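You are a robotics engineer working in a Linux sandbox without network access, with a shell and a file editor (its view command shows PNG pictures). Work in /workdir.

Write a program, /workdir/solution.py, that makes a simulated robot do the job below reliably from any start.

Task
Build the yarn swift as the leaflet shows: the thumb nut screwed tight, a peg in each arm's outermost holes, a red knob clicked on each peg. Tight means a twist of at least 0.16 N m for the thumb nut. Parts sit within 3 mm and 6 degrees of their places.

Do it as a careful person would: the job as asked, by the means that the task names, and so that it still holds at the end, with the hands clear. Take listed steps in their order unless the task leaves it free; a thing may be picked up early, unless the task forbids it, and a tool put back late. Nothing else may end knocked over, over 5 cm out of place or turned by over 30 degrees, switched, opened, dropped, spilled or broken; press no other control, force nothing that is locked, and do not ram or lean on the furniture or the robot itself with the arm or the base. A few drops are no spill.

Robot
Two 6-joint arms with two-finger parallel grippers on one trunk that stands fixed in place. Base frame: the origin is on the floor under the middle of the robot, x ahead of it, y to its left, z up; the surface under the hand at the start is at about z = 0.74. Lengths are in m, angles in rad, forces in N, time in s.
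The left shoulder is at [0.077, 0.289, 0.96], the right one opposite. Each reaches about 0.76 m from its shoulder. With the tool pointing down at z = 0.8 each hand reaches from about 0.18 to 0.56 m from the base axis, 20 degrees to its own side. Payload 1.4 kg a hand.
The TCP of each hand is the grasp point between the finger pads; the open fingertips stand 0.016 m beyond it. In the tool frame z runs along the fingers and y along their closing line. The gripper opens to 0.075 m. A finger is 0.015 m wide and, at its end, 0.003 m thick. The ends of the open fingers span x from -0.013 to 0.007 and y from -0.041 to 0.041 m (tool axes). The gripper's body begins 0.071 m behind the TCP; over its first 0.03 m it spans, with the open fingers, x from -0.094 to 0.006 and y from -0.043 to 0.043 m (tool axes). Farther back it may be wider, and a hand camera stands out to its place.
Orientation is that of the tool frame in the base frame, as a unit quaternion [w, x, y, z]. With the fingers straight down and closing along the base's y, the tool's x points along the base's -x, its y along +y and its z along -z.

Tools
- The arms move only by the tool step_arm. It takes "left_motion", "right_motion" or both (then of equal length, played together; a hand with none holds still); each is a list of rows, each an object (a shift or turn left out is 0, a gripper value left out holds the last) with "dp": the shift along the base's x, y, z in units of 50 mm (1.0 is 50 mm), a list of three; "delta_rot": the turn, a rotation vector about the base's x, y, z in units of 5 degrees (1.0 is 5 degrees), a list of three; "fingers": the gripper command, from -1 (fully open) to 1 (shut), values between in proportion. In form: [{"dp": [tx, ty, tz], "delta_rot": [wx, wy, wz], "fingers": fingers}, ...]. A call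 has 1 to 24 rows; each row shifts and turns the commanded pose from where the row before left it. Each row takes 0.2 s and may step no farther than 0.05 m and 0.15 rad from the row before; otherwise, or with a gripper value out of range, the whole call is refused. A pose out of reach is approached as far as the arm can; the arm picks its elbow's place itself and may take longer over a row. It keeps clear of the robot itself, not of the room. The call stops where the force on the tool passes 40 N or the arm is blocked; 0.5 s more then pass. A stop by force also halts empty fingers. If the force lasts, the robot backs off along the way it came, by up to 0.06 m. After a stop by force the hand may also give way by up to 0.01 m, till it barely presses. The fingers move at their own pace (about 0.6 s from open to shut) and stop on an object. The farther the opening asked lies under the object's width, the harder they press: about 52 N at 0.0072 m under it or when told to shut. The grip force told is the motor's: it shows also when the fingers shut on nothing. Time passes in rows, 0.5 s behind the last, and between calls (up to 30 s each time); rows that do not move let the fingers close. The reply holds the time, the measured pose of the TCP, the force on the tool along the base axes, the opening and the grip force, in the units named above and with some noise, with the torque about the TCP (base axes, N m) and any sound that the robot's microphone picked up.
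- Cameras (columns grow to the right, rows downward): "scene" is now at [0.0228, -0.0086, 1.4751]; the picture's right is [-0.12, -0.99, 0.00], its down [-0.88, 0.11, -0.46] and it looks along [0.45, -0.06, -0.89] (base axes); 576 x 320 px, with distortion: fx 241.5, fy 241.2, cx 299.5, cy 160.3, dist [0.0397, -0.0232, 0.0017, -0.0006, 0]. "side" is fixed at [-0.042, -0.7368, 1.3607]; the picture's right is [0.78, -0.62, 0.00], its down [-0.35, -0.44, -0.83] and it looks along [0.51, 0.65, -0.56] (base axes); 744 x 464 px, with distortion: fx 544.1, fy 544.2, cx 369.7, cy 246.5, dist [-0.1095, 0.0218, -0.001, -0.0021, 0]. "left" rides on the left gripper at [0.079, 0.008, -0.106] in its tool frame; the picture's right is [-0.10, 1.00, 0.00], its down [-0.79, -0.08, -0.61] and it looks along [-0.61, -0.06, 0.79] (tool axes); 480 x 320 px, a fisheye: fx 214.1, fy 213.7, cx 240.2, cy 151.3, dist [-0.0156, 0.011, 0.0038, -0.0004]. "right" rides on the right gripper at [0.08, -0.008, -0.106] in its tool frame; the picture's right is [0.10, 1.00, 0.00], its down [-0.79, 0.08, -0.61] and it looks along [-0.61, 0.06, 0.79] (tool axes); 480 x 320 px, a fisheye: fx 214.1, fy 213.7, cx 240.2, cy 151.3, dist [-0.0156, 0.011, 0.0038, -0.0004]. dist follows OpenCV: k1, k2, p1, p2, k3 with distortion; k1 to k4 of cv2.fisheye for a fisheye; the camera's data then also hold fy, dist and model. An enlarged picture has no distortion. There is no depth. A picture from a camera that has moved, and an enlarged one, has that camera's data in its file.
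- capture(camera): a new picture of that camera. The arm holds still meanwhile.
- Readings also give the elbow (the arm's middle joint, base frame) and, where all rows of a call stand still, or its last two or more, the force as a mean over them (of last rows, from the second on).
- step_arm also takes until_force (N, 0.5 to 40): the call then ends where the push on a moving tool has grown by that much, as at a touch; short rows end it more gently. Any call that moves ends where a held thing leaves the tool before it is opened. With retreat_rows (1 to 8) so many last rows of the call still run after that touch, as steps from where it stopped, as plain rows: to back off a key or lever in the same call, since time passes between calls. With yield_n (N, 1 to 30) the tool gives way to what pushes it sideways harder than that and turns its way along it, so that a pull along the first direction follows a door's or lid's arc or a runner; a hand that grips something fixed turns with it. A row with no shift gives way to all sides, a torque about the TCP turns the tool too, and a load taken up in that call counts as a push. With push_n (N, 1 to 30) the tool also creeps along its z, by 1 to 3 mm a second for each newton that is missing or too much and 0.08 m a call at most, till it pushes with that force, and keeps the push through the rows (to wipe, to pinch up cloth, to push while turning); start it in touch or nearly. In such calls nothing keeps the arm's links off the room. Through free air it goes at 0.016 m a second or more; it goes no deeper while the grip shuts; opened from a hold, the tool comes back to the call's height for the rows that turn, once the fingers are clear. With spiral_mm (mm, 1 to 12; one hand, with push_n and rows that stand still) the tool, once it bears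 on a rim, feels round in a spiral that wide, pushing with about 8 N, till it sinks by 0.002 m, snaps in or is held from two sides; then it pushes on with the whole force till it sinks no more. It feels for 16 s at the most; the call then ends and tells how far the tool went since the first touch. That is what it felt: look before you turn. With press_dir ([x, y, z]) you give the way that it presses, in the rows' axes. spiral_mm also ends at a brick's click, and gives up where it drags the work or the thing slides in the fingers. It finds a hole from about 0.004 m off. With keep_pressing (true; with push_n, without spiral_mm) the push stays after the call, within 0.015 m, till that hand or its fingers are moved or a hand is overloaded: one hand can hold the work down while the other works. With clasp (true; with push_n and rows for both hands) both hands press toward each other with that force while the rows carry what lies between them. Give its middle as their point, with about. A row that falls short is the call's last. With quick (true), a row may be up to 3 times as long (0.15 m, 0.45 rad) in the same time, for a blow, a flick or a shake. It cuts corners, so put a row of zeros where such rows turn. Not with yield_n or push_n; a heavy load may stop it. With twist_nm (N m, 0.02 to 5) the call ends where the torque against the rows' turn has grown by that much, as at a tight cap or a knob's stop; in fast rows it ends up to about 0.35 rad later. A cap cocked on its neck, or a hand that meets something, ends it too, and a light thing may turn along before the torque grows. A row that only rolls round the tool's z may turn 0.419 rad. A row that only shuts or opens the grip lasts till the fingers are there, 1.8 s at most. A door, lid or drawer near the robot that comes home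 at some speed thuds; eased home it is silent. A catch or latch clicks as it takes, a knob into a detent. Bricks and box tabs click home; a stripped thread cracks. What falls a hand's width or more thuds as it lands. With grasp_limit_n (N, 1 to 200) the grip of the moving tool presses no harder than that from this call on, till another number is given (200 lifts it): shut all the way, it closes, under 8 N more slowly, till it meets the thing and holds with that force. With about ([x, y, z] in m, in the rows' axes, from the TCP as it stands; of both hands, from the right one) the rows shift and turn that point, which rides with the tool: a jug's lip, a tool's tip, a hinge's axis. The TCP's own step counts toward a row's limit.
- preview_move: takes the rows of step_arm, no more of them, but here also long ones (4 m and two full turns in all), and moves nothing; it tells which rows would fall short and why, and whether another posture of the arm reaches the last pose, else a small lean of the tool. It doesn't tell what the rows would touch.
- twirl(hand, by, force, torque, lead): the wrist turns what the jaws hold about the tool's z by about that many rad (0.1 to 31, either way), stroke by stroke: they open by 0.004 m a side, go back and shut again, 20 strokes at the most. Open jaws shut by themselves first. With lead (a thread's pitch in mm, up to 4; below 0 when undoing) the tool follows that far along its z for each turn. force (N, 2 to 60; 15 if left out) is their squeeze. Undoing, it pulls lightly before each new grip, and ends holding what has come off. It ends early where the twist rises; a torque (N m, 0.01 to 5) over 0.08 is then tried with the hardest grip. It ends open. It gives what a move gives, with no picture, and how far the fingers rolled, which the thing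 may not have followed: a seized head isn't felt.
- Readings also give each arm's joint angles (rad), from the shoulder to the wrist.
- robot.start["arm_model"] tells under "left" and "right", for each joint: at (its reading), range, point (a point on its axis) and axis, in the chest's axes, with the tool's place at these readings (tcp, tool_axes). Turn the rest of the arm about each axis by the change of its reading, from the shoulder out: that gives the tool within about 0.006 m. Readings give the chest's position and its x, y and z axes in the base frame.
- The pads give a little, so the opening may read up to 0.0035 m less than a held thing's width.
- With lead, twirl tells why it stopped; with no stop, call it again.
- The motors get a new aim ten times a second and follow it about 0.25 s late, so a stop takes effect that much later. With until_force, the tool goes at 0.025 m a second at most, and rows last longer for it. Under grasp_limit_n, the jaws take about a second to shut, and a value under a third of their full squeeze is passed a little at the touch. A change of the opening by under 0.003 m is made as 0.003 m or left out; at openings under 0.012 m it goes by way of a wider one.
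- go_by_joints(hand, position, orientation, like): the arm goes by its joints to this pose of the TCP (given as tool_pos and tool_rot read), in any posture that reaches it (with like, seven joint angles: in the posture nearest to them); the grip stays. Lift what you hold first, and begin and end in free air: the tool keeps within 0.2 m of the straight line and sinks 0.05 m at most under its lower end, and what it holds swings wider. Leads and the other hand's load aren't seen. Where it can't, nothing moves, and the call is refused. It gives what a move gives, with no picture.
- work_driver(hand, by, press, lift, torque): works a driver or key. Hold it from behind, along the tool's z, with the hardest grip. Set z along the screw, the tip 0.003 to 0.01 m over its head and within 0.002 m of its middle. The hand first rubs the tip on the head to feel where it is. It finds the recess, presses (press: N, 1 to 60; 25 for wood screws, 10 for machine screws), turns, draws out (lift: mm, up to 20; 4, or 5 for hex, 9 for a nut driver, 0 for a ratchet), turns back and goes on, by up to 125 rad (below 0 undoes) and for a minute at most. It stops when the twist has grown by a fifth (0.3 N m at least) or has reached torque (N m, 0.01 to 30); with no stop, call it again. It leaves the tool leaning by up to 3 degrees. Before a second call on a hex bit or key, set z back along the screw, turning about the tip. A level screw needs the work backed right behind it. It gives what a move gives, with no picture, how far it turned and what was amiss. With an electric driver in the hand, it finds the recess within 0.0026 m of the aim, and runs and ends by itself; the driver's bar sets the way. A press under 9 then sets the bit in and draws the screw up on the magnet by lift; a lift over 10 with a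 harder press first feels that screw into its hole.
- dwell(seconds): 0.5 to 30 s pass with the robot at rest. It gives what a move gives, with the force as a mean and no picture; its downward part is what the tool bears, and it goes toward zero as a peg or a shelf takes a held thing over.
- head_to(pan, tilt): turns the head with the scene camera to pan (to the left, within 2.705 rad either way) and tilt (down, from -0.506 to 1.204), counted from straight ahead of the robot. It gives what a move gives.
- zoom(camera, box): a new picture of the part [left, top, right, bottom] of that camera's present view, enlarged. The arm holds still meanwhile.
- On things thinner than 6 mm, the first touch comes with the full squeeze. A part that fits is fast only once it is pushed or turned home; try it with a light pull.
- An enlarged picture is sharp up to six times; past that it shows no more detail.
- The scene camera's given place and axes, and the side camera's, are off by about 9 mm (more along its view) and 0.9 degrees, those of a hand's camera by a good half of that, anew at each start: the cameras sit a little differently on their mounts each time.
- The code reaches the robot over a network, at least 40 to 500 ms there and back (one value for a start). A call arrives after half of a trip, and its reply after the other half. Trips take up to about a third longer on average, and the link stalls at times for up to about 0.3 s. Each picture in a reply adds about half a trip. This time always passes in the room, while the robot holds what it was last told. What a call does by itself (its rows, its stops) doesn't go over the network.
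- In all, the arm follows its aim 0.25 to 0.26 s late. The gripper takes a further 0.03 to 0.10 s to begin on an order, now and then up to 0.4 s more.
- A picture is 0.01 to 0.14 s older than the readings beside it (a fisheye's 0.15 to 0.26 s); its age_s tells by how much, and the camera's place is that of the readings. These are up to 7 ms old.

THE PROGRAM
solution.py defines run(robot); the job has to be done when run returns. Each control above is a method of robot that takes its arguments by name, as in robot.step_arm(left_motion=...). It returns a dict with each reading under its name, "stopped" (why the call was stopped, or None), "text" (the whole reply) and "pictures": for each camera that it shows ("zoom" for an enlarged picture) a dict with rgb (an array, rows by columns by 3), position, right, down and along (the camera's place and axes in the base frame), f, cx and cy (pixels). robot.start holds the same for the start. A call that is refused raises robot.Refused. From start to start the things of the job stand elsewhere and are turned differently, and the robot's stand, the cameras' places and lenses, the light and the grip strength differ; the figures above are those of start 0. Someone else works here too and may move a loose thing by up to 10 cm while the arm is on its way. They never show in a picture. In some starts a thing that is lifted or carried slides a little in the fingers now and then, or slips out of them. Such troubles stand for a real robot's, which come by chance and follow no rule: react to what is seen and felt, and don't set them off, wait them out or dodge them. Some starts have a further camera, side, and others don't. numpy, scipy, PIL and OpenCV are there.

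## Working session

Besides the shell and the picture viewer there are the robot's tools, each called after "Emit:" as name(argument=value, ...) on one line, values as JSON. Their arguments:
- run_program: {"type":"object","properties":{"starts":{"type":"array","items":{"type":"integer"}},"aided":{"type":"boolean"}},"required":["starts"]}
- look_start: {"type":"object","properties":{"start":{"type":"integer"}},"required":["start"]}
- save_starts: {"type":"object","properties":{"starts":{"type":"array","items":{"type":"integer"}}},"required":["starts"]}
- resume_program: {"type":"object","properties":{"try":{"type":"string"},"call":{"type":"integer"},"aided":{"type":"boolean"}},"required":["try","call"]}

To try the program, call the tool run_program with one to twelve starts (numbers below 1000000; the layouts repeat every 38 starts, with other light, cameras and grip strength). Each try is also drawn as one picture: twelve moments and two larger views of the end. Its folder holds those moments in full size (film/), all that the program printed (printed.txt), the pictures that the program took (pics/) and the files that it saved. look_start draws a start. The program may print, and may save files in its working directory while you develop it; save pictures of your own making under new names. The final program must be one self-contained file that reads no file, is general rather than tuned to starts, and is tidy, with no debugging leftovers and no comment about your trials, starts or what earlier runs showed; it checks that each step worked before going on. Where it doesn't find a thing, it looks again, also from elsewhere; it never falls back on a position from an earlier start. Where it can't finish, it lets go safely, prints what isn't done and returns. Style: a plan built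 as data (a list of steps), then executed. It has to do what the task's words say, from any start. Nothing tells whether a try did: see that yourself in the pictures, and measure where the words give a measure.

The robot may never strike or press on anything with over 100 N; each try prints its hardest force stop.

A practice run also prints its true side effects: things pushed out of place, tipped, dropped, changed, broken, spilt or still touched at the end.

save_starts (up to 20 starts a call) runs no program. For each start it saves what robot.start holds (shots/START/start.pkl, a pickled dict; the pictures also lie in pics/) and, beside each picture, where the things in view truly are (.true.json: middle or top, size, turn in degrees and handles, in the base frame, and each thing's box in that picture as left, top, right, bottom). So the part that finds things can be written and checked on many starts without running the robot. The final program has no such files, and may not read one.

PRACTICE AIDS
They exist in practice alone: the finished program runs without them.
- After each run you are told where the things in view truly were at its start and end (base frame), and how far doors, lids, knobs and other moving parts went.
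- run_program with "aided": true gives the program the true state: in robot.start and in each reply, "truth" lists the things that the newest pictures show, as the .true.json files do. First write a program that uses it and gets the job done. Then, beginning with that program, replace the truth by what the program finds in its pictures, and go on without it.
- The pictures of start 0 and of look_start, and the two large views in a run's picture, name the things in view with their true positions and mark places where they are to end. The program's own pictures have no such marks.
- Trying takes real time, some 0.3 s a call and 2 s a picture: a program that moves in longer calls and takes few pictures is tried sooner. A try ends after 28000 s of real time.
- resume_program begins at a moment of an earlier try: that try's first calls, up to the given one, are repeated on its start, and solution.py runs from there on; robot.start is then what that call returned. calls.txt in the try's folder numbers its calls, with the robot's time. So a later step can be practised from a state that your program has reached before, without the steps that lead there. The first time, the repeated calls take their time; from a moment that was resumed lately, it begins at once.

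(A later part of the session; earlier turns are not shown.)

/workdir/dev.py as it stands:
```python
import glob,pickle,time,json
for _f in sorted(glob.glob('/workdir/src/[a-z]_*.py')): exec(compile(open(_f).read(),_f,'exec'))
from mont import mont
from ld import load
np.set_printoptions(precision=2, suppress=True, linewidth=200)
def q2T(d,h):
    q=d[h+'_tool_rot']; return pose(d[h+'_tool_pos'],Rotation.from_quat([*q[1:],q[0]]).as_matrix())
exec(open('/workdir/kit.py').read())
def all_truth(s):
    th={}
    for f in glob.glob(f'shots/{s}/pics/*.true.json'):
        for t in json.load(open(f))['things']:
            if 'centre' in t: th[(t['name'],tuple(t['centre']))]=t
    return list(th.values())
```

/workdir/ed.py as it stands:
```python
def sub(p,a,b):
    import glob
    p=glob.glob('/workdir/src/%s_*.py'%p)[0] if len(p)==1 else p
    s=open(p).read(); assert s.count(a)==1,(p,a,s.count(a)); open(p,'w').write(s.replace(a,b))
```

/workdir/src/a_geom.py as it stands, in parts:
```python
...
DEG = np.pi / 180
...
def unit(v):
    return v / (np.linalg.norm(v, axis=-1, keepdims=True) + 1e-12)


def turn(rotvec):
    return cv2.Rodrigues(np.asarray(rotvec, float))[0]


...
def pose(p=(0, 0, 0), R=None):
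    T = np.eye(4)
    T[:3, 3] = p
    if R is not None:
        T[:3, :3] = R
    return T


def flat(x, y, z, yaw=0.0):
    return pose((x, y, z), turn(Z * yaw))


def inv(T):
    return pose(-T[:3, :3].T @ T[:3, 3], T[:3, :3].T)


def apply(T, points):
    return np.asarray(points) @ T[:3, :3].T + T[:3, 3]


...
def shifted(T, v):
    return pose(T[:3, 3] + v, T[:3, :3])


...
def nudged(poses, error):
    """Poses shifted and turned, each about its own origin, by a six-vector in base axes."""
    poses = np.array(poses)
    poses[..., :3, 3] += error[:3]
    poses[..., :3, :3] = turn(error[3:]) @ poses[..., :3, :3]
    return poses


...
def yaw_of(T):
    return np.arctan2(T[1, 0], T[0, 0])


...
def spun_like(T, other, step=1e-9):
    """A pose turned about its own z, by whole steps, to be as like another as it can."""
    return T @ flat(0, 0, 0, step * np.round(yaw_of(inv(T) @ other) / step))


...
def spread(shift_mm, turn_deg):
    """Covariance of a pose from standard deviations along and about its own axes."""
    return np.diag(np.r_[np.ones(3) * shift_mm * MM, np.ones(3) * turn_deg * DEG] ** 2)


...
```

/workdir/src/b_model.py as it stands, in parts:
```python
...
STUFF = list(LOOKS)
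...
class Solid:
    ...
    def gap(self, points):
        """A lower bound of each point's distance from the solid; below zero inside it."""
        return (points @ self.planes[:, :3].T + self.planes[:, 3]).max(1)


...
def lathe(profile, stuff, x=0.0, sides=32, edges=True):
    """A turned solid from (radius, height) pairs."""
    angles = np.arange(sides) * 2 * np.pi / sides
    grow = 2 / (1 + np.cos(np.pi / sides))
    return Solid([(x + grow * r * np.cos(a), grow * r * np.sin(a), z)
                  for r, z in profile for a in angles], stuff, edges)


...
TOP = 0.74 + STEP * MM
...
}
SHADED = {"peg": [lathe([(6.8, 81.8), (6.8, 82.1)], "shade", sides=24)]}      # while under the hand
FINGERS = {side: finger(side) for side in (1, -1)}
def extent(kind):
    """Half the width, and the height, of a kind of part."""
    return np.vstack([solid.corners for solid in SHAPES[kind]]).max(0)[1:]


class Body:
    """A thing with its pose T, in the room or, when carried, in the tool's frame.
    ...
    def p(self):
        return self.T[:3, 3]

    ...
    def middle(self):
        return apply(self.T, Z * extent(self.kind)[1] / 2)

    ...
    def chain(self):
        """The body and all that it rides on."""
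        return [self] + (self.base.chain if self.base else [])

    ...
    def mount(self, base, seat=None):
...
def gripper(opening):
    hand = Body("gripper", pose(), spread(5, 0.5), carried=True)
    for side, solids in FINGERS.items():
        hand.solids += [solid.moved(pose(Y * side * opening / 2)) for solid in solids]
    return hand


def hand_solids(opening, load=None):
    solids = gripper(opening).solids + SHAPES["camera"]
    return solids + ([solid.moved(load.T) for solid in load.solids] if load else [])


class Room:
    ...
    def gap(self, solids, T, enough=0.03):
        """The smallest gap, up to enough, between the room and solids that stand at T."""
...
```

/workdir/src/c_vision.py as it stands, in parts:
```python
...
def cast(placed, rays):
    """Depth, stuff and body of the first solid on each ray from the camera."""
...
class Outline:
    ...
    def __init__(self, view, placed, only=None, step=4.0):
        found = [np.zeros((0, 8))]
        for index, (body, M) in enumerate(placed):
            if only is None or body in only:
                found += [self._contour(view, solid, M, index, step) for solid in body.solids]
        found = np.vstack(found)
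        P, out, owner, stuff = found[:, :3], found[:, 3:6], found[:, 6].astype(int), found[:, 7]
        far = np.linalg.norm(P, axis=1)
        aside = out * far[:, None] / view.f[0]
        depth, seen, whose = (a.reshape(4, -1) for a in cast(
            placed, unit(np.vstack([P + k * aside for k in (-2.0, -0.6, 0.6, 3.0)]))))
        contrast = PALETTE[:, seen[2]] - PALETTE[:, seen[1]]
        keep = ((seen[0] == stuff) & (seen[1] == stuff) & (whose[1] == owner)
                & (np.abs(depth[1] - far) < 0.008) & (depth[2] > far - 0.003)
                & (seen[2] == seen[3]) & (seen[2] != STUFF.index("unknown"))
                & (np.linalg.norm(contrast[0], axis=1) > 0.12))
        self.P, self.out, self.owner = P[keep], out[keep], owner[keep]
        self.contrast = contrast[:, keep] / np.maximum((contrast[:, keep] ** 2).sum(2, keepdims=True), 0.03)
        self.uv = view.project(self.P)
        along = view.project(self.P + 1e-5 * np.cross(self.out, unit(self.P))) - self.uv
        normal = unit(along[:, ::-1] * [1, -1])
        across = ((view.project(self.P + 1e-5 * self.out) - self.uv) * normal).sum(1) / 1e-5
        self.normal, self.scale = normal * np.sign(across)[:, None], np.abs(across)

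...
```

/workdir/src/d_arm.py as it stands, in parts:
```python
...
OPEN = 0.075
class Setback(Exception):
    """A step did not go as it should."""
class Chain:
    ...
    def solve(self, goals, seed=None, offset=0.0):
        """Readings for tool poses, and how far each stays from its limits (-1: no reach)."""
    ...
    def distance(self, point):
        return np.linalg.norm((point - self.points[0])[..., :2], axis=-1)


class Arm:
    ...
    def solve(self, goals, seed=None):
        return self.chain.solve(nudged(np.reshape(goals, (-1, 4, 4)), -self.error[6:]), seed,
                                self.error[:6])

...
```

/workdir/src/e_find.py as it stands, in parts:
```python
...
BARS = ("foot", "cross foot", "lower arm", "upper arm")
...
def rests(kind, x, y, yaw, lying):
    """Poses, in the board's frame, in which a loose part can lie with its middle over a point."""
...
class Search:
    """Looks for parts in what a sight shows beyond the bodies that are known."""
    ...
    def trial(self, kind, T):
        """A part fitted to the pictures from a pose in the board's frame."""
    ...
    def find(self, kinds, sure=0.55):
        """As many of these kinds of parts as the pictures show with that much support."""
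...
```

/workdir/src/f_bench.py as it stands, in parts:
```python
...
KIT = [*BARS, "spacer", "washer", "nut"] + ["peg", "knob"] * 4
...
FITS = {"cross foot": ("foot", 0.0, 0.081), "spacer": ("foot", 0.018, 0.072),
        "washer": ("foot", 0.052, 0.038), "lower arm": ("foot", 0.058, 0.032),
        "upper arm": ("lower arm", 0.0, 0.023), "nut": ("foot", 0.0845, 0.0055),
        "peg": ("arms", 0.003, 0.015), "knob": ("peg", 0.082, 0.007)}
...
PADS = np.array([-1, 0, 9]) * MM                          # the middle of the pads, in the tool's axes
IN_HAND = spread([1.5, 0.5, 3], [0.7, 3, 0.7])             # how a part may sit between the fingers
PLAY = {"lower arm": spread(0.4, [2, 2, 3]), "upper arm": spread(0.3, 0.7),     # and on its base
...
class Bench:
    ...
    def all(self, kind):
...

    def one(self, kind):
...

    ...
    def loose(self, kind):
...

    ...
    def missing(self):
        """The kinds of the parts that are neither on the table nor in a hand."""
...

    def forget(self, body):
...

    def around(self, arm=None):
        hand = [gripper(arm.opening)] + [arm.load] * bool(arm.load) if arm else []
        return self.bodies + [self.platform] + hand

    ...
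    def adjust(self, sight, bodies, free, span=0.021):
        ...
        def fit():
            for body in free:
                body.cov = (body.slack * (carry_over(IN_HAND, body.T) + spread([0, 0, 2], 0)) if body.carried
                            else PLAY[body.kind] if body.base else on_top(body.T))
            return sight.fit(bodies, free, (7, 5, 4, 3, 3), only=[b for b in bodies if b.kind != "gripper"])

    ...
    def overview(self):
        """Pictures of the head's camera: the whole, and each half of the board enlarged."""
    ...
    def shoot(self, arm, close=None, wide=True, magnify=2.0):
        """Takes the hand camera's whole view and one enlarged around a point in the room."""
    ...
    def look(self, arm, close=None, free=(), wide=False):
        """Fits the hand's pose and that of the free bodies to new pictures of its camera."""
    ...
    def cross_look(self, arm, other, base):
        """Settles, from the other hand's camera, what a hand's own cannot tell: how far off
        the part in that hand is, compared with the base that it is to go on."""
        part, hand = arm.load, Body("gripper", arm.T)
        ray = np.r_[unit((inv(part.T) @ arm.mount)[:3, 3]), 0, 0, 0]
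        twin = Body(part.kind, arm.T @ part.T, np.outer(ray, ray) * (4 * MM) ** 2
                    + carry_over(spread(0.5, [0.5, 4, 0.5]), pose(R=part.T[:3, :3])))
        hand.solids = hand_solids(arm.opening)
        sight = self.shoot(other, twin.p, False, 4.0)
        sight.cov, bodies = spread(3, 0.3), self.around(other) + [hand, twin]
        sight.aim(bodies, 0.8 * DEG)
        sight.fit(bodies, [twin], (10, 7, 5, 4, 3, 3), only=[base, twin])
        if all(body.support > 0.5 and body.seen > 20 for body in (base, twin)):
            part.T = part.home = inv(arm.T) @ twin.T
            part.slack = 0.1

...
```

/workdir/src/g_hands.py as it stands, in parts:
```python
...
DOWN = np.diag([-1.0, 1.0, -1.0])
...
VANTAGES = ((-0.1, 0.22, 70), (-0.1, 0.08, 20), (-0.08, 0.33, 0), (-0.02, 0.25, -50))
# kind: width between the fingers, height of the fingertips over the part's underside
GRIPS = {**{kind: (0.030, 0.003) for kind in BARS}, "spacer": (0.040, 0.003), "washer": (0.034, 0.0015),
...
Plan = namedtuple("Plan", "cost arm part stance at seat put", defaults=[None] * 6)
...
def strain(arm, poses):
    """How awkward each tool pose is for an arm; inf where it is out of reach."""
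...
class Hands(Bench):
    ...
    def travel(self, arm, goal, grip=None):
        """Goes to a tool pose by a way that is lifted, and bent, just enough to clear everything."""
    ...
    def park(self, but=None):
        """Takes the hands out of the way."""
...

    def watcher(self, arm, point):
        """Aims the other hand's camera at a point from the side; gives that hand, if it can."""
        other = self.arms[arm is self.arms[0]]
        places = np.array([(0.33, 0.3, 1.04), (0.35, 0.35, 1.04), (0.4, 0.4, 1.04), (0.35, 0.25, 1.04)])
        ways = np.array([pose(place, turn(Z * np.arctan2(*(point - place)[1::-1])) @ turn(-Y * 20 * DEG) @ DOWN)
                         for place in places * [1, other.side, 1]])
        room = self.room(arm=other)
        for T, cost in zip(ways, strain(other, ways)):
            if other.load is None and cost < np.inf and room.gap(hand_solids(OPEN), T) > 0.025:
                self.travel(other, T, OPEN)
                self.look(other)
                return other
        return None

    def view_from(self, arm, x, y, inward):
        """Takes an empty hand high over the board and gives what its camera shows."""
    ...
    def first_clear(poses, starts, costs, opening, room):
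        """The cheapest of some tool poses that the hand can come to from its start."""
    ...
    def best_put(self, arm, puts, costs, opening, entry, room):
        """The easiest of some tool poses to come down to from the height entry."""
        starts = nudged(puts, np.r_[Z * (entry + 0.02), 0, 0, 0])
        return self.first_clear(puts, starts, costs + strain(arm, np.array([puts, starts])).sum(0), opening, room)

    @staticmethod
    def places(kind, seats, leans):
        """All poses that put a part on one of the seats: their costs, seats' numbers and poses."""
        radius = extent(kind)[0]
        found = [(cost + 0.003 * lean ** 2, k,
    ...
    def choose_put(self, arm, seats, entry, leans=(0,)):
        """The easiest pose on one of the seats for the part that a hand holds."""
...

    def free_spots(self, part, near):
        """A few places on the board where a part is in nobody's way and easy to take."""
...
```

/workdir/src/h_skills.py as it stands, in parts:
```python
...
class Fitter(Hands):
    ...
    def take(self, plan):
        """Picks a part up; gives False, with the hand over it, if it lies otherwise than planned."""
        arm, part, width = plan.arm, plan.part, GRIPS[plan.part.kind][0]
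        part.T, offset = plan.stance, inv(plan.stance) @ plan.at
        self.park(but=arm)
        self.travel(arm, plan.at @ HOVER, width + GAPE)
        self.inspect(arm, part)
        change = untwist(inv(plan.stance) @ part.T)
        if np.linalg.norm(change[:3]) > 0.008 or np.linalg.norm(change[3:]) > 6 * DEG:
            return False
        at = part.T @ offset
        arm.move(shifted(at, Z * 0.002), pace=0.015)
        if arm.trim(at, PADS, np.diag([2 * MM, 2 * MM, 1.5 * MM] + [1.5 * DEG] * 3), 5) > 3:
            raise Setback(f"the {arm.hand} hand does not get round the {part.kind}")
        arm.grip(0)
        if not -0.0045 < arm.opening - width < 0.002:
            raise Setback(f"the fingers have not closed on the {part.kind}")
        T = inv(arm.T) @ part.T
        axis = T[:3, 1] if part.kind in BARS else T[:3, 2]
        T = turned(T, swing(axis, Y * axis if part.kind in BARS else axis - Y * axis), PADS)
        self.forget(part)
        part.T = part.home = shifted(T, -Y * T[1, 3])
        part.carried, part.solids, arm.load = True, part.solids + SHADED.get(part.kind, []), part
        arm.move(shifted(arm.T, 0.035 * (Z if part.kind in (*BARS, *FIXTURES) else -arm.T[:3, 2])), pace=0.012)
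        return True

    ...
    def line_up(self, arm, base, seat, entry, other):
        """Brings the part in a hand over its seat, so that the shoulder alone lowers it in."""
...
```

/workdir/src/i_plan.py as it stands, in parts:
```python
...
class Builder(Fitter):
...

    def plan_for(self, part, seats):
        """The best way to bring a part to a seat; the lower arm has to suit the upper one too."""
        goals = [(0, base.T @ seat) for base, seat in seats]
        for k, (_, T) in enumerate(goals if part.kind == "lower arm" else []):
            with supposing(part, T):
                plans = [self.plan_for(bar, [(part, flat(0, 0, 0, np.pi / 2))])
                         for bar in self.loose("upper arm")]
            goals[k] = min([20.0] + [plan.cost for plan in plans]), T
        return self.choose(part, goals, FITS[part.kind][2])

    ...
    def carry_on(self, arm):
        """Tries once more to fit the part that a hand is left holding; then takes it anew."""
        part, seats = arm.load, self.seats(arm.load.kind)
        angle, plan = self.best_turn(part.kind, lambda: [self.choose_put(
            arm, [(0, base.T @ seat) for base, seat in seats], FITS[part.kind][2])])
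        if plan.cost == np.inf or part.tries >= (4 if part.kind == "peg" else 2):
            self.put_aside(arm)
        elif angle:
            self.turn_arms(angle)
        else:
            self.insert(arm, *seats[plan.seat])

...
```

```bash
cd /workdir && python3 - <<'E'
from ed import sub
# A
sub('c','''& (seen[2] == seen[3]) & (seen[2] != STUFF.index("unknown"))''','''& (seen[2] == seen[3]) & (seen[2] != STUFF.index("unknown"))
                & (seen[2] != STUFF.index("finger"))''')
sub('b','''lathe([(6.8, 81.8), (6.8, 82.1)], "shade", sides=24)''','''lathe([(6.9, 82.0), (6.9, 82.05)], "shade", sides=24)''')
sub('f','''hand = [gripper(arm.opening)] + [arm.load] * bool(arm.load) if arm else []''','''hand = [gripper(arm.opening + 0.001 * arm.shut)] + [arm.load] * bool(arm.load) if arm else []''')
sub('f','''IN_HAND = spread([1.5, 0.5, 3], [0.7, 3, 0.7]) ''','''IN_HAND = spread([1, 0.5, 1], [0.7, 3, 0.7])   ''')
sub('f','''+ spread([0, 0, 2], 0)) if body.carried''','''+ spread([0, 0, 3], 0)) if body.carried''')
# B
sub('h','''        T = inv(arm.T) @ part.T
        axis = T[:3, 1]''','''        if part.kind not in BARS:                         # once lifted, its distance is hard to tell
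            self.look(arm, free=[part])
        T = inv(arm.T) @ part.T
        axis = T[:3, 1]''')
# C
sub('f','''        sight = self.shoot(other, twin.p, False, 4.0)''','''        sight = self.shoot(other, twin.p, False, min(6, 11 * np.linalg.norm(twin.p - other.T[:3, 3]) + 0.5))''')
sub('f','''        if all(body.support > 0.5 and body.seen > 20 for body in (base, twin)):
            part.T = part.home = inv(arm.T) @ twin.T
            part.slack = 0.1''','''        if all(body.support > 0.55 and body.seen > 8 for body in (base, twin)):
            part.T = part.home = inv(arm.T) @ twin.T
            part.slack = 0.1''')
sub('g','''        places = np.array([(0.33, 0.3, 1.04), (0.35, 0.35, 1.04), (0.4, 0.4, 1.04), (0.35, 0.25, 1.04)])
        ways = np.array([pose(place, turn(Z * np.arctan2(*(point - place)[1::-1])) @ turn(-Y * 20 * DEG) @ DOWN)
                         for place in places * [1, other.side, 1]])
        room = self.room(arm=other)
        for T, cost in zip(ways, strain(other, ways)):
            if other.load is None and cost < np.inf and room.gap(hand_solids(OPEN), T) > 0.025:
                self.travel(other, T, OPEN)
                self.look(other)
                return other
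        return None''','''        ways = np.array([pose(place, turn(Z * (np.arctan2(*(point - place)[1::-1]) + other.side * aside))
                              @ turn(-Y * 20 * DEG) @ DOWN)
                         for place in np.array(LOOKOUTS) * [1, other.side, 1] for aside in (0, 0.35, 0.7)])
        eyes = (ways @ other.mount)[:, :3, 3]
        alike = unit(eyes - point) @ unit((arm.T @ arm.mount)[:3, 3] - point)
        costs = strain(other, ways) + 5 * np.abs(np.linalg.norm(eyes - point, axis=1) - 0.45) + 3 * alike ** 4
        room, hand = self.room(arm=other), Body("gripper", pose())
        hand.solids = hand_solids(arm.opening)
        for k in np.argsort(costs)[:np.isfinite(costs).sum() * (other.load is None)]:
            hidden = cast([(hand, shifted(arm.T, -eyes[k] - Z * 0.02))], unit(point - eyes[k])[None])[0][0]
            if hidden > np.linalg.norm(point - eyes[k]) - 0.02 and room.gap(hand_solids(OPEN), ways[k], 0.06) > 0.05:
                self.travel(other, ways[k], OPEN)
                self.look(other)
                return other
        return None''')
sub('g','''# kind: width between''','''LOOKOUTS = ((0.33, 0.3, 1.01), (0.36, 0.37, 1.01), (0.3, 0.39, 1.01), (0.43, 0.39, 1.01), (0.35, 0.24, 1.03))
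# kind: width between''')
# D
sub('g','''        """The easiest of some tool poses to come down to from the height entry."""
        starts = nudged(puts, np.r_[Z * (entry + 0.02), 0, 0, 0])
        return self.first_clear(puts, starts, costs + strain(arm, np.array([puts, starts])).sum(0), opening, room)''','''        """The easiest of some tool poses to come down to from the height entry.

        Close to the shoulder, the way on which that joint lowers the hand is too slanted.
        """
        starts = nudged(puts, np.r_[Z * (entry + 0.02), 0, 0, 0])
        slant = 120 * np.maximum(0, 0.28 - arm.chain.distance(puts[:, :3, 3]))
        return self.first_clear(puts, starts, costs + slant + strain(arm, np.array([puts, starts])).sum(0),
                                opening, room)''')
sub('i','''    def plan_for(self, part, seats):
        """The best way to bring a part to a seat; the lower arm has to suit the upper one too."""
        goals = [(0, base.T @ seat) for base, seat in seats]
''','''    def goals(self, kind, seats):
        """Seats as costs and poses; beyond the bolt, the wrist leans the wrong way for a hard push."""
        return [(6 * (kind == "knob" and base.p[0] > self.one("foot").p[0]), base.T @ seat) for base, seat in seats]

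    def plan_for(self, part, seats):
        """The best way to bring a part to a seat; the lower arm has to suit the upper one too."""
        goals = self.goals(part.kind, seats)
''')
sub('i','''arm, [(0, base.T @ seat) for base, seat in seats], FITS[part.kind][2])])''','''arm, self.goals(part.kind, seats), FITS[part.kind][2])])''')
E
grep -n "def insert" -A3 src/h_skills.py | head; cat dry.sh; sed -n 1,60p dry.py
```

```text
174:    def insert(self, arm, base, seat):
175-        """Fits the part in a hand to its seat and lets go of it."""
176-        part, entry = arm.load, FITS[arm.load.kind][2]
177-        plan = self.choose_put(arm, [(0, base.T @ seat)], entry)
#!/bin/bash
# dry.sh S... : planner dry run on two cores
cd /workdir; A=(); B=(); i=0; for s in "$@"; do if (( i++ % 2 )); then B+=($s); else A+=($s); fi; done
(OMP_NUM_THREADS=1 python3 t7.py ${A[@]} > tmp/a.txt 2>&1 & OMP_NUM_THREADS=1 python3 t7.py ${B[@]} > tmp/b.txt 2>&1; wait)
cat tmp/a.txt tmp/b.txt | sed -e 's/ along 0 roll 0//g; s/ along 0 roll -0//g; s/pitch /p/g; s/along /a/g; s/roll /r/g; s/ r0\]/]/g' | cut -c1-900sed: can't read dry.py: No such file or directory
```

```bash
cd /workdir && python3 - <<'E'
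from ed import sub
sub('g','''        """The easiest of some tool poses to come down to from the height entry.

        Close to the shoulder, the way on which that joint lowers the hand is too slanted.
        """
        starts = nudged(puts, np.r_[Z * (entry + 0.02), 0, 0, 0])
        slant = 120 * np.maximum(0, 0.28 - arm.chain.distance(puts[:, :3, 3]))
        return self.first_clear(puts, starts, costs + slant + strain(arm, np.array([puts, starts])).sum(0),
                                opening, room)''','''        """The easiest of some tool poses to come down to from the height entry."""
        starts = nudged(puts, np.r_[Z * (entry + 0.02), 0, 0, 0])
        return self.first_clear(puts, starts, costs + strain(arm, np.array([puts, starts])).sum(0), opening, room)''')
sub('i','''        """Seats as costs and poses; beyond the bolt, the wrist leans the wrong way for a hard push."""
        return [(6 * (kind == "knob" and base.p[0] > self.one("foot").p[0]), base.T @ seat) for base, seat in seats]
''','''        """Seats as costs and poses. Close to a shoulder, a peg comes down too slanted;
        beyond the bolt, the wrist leans the wrong way for the push that a knob needs."""
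        def cost(p):
            return max(0, {"peg": 120 * (0.28 - min(arm.chain.distance(p) for arm in self.arms)),
                           "knob": 40 * (p[0] + 0.03 - self.one("foot").p[0])}.get(kind, 0))
        return [(cost(T[:3, 3]), T) for T in (base.T @ seat for base, seat in seats)]
''')
# E
sub('h','''    def line_up(self, arm, base, seat, entry, other):
        """Brings the part in a hand over its seat, so that the shoulder alone lowers it in."""''','''    def line_up(self, arm, base, seat, entry, other, farther):
        """Brings the part in a hand over its seat, so that the shoulder alone lowers it in.

        Unless the other hand sees better, the part is taken to be so much farther off than it looks.
        """''')
sub('h','''            (q,), (margin,) = arm.solve(shifted(base.T @ seat, Z * entry) @ inv(part.T), arm.q)''','''            held = shifted(part.T, farther * part.slack * unit(part.p - arm.mount[:3, 3]))
            (q,), (margin,) = arm.solve(shifted(base.T @ seat, Z * entry) @ inv(held), arm.q)''')
sub('h','''        for _ in range(4):
            rate = self.line_up(arm, base, seat, entry, other)''','''        for farther in (0, -0.002, 0.002, -0.004):
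            rate = self.line_up(arm, base, seat, entry, other, farther)''')
# F
sub('e','''    """Looks for parts in what a sight shows beyond the bodies that are known."""

    def __init__(self, sight, bodies):
        self.sight, self.bodies, self.board = sight, list(bodies), bodies[0]''','''    """Looks for parts in what a sight shows beyond the bodies that are known, other than
    where phantoms turned out not to be."""

    def __init__(self, sight, bodies, phantoms=()):
        self.sight, self.bodies, self.board, self.phantoms = sight, list(bodies), bodies[0], phantoms''')
sub('e','''            if (body.kind in wanted and body.support > sure
''','''            if (body.kind in wanted and body.support > sure
                    and not any(other.kind == body.kind and np.linalg.norm(other.middle - body.middle) < 0.015
                                for other in self.phantoms)
''')
sub('f','''        self.bodies = []
''','''        self.bodies, self.phantoms = [], []
''')
sub('f','''            self.forget(part)
            raise Setback(f"the {part.kind} is not where it was")''','''            self.distrust(part)
            raise Setback(f"the {part.kind} is not where it was")''')
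sub('f','''    def around(self''','''    def distrust(self, body):
        self.forget(body)
        self.phantoms.append(body)

    def around(self''')
sub('h','''        raise Setback(f"no hand can take the {part.kind}")''','''        self.distrust(part)
        raise Setback(f"no hand can take the {part.kind}")''')
sub('g','''    def survey(self, kind=None):
        """Looks for all parts whose place is not known, from more and more viewpoints; in the
        end also whether a part of that kind has dropped into its seat."""
        self.park()
        searches = [(self.overview(), None)]
        self.bodies += Search(searches[0][0], self.around()).find(self.missing())
        for vantage, arm in itertools.product(VANTAGES, self.arms):
            if arm.load is None and (self.missing() or not arm.calibrated):
                with contextlib.suppress(Setback):
                    sight = self.view_from(arm, *vantage)
                    self.bodies += Search(sight, self.around(arm)).find(self.missing())
                    searches.append((sight, arm))
        for sight, arm in searches:
            self.bodies += Search(sight, self.around(arm)).find(self.missing(), 0.3)
        for (sight, arm), (base, seat) in itertools.product(searches, self.seats(kind) if kind else []):
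            if kind in self.missing():
                part = Search(sight, self.around(arm)).trial(kind, inv(self.bodies[0].T) @ base.T @ seat)
                if part.support > 0.55 and part.seen > 20 and part.total > 15:
                    part.mount(base, spun_like(seat, inv(base.T) @ part.T) if kind == "lower arm" else seat)
                    self.bodies.append(part)
''','''    def glean(self, sight, arm, due):
        """Adds the missing parts that a sight shows: in their seats, if they are due, or loose."""
        for kind in (due, "knob") if due else ():
            for base, seat in self.seats(kind):
                if kind in self.missing():
                    part = Search(sight, self.around(arm)).trial(kind, inv(self.bodies[0].T) @ base.T @ seat)
                    if (part.support > 0.65 and part.seen > 10 and part.total > 15
                            and np.linalg.norm(part.p - (base.T @ seat)[:3, 3]) < 0.005):
                        part.mount(base, spun_like(seat, inv(base.T) @ part.T) if kind == "lower arm" else seat)
                        self.bodies.append(part)
        self.bodies += Search(sight, self.around(arm), self.phantoms).find(self.missing())
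        return sight, arm

    def survey(self, due=None):
        """Looks for all parts whose place is not known, from more and more viewpoints."""
        self.park()
        sights = [self.glean(self.overview(), None, due)]
        for vantage, arm in itertools.product(VANTAGES, self.arms):
            if arm.load is None and (self.missing() or not arm.calibrated):
                with contextlib.suppress(Setback):
                    sights.append(self.glean(self.view_from(arm, *vantage), arm, due))
        for (phantoms, sure), (sight, arm) in itertools.product(((self.phantoms, 0.3), ((), 0.5)), sights):
            self.bodies += Search(sight, self.around(arm), phantoms).find(self.missing(), sure)
''')
# G
sub('h','''LEANS = (0, 12, -12, 22, -22, 32, -32)                 # a part set down so askew still falls upright''','''# degrees by which a part may lean when it is set down, the best first; a peg is laid down
LEANS = {**dict.fromkeys(KIT, (0, 12, -12, 22, -22, 32, -32)), **dict.fromkeys(BARS, (0,)),
         "peg": (90, 75, 60, 45, 30, -30, -45, -60, -75, -90)}''')
sub('h','''        leans = (0,) if part.kind in BARS else LEANS
        plan = self.choose_put(arm, seats, 0.01, leans) if seats else Plan(np.inf)''','''        plan = self.choose_put(arm, seats, 0.01, LEANS[part.kind]) if seats else Plan(np.inf)''')
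sub('h','''        part.T = flat(*part.middle[:2], TOP, yaw_of(part.T))
''','''        x, y, _ = apply(inv(self.bodies[0].T), part.middle)
        yaw = np.arctan2(*part.T[1::-1, 2 * (part.kind == "peg")]) - yaw_of(self.bodies[0].T)
        part.T = self.bodies[0].T @ rests(part.kind, x, y, yaw, part.kind == "peg")[0]
''')
sub('h','''self.free_spots(part, part.p), (0,) if part.kind in BARS else LEANS''','''self.free_spots(part, part.p), LEANS[part.kind]''')
sub('h','''"""Stands a part that is awkward to take upright on a free spot."""''','''"""Moves a part that is awkward to take to a free spot."""''')
sub('g','''        """All poses that put a part on one of the seats: their costs, seats' numbers and poses."""
        radius = extent(kind)[0]
        found = [(cost + 0.003 * lean ** 2, k,
                  T @ spin @ pose(Z * radius * abs(np.sin(lean * DEG)), turn(Y * lean * DEG)))
                 for k, (cost, T) in enumerate(seats) for spin in spins(kind) for lean in leans]
        return map(np.array, zip(*found))''','''        """All poses that put a part on one of the seats: their costs, seats' numbers and poses.

        A part that is laid down had best have its top toward the robot.
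        """
        (radius, height), found = extent(kind), []
        for (k, (cost, T)), spin, lean in itertools.product(enumerate(seats), spins(kind), leans):
            sine = np.sin(lean * DEG)
            put = T @ spin @ pose((-height / 2 * sine, 0, radius * abs(sine)), turn(Y * lean * DEG))
            found.append((cost + 0.003 * (abs(lean) - leans[0]) ** 2 + leans[0] / 30 * (1 + put[0, 2]), k, put))
        return map(np.array, zip(*found))''')
sub('g','''        radius, hubs = extent(part.kind)[0], [foot.p for foot in self.all("foot") if foot is not part]
        length = np.ptp(np.vstack([solid.corners for solid in part.solids])[:, 0]) / 2 - radius''','''        radius = extent(part.kind)[0] + 0.035 * (part.kind == "peg")
        hubs = [foot.p for foot in self.all("foot") if foot is not part]
        length = max(0, np.ptp(np.vstack([solid.corners for solid in part.solids])[:, 0]) / 2 - radius)''')
E
grep -n "def rests" -A22 src/e_find.py | head -30; sed -n 1,60p t7.py
```

```text
17:def rests(kind, x, y, yaw, lying):
18-    """Poses, in the board's frame, in which a loose part can lie with its middle over a point."""
19-    radius, height = extent(kind)
20-    out = np.r_[[x, y] - np.clip([x, y], *MAT.T * MM), 0]
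21-    off, centred = np.linalg.norm(out), pose(-Z * height / 2)
22-    held = [T for T in FIXTURES.get(kind, []) if np.hypot(*(T[:2, 3] - (x, y))) < 0.012]
23-    if held or kind == "peg" and not lying:
24-        return held
25-    if lying:
26-        return [flat(x, y, radius - STEP * MM * (off > 0), yaw) @ TOPPLED @ centred]
27-    poses = [flat(x, y, 0, yaw)] * bool(off < 0.004 or kind in BARS and off < radius)
28-    poses += [flat(x, y, -STEP * MM, yaw)] * bool(off > radius - 0.004)
29-    if 0 < off < radius + 0.004 and kind not in BARS:
30-        leans = np.arange(10, 37) * DEG
31-        beyond = (STEP * MM / np.sin(leans) - radius) * np.cos(leans)
32-        k = np.abs(beyond + height / 2 * np.sin(leans) - off).argmin()
33-        z = height / 2 * np.cos(leans[k]) - beyond[k] * np.tan(leans[k])
34-        poses.append(pose((x, y, z), turn(np.cross(Z, unit(out)) * leans[k])) @ centred)
35-    return poses
36-
37-
38-def favour(tones, stuff, behind):
39-    """How much more like a stuff colours are than like what else would show there."""
exec(open('dev.py').read())
import sys
class Fake:
    def __init__(s,S): s.start=pickle.load(open(f'shots/{S}/start.pkl','rb'))
def desc(p):
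    if p.cost==np.inf: return 'NONE'
    G=inv(p.stance)@p.at; z=G[:3,2]; arm=p.arm
    return 'c%.1f %s pitch %d along %d roll %d'%(p.cost,arm.hand[0],round(np.degrees(np.arctan2(z[0],-z[2]))),apply(G,PADS)[0]*1000,np.degrees(np.arcsin(G[2,1])))
if __name__=='__main__':
  for S in map(int,sys.argv[1:]):
    t0=time.time(); b=Builder(Fake(S)); b.bodies=truth_bodies(all_truth(S)); foot=b.one('foot'); print(S,foot.p,b.missing()); out=[]
    def take(plan):
        out.append('%s[%s]'%(plan.part.kind,desc(plan))); b.last=plan
        if plan.part.kind=="foot": plan.arm.load=plan.part
        return True
    def set_down(arm,seats):
        if arm.load: arm.load=None
        p=b.last; old=p.part.T; p.part.T=flat(*seats[0 if len(seats)==1 else p.seat][1][:3,3],yaw_of(p.put)); out.append('-> %s %d'%(np.round((p.part.p-old[:3,3])[:2]*1000),wrap(yaw_of(p.part.T)-yaw_of(old),np.pi)/DEG))
    def turn_arms(angle,within=7*DEG):
        r=b.one('lower arm')
        if abs(angle)>within: out.append('TURN %d'%(angle/DEG)); r.place(r.T@flat(0,0,0,angle))
    def insert(arm,base,seat): b.last.part.mount(base,seat); out.append('yaw %d'%(yaw_of(base.T@seat)/DEG)) if b.last.part.kind in BARS else 0
    def screw(nut):
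        arm,way,yaws=b.stroke(nut); out.append('stroke %s %d pitch %d'%(arm.hand[0],np.ptp(yaws)/DEG,np.degrees(np.arctan2(way[0,2],-way[2,2])))); foot.place(foot.T@flat(0,0,0,-30*DEG))
    b.take,b.set_down,b.turn_arms,b.insert,b.screw=take,set_down,turn_arms,insert,screw; b.survey=lambda *a:0
    for name,action,*a in PLAN[1:-1]:
        try: action(b,*a)
        except Setback as e: out.append('FAIL %s %s'%(e,[(np.round((x.p-b.bodies[0].p)*1000),round(tilt_of(x.T)/DEG)) for x in b.loose(a[0])])); break
    print('  ',' '.join(out),'%.0fs'%(time.time()-t0))
```

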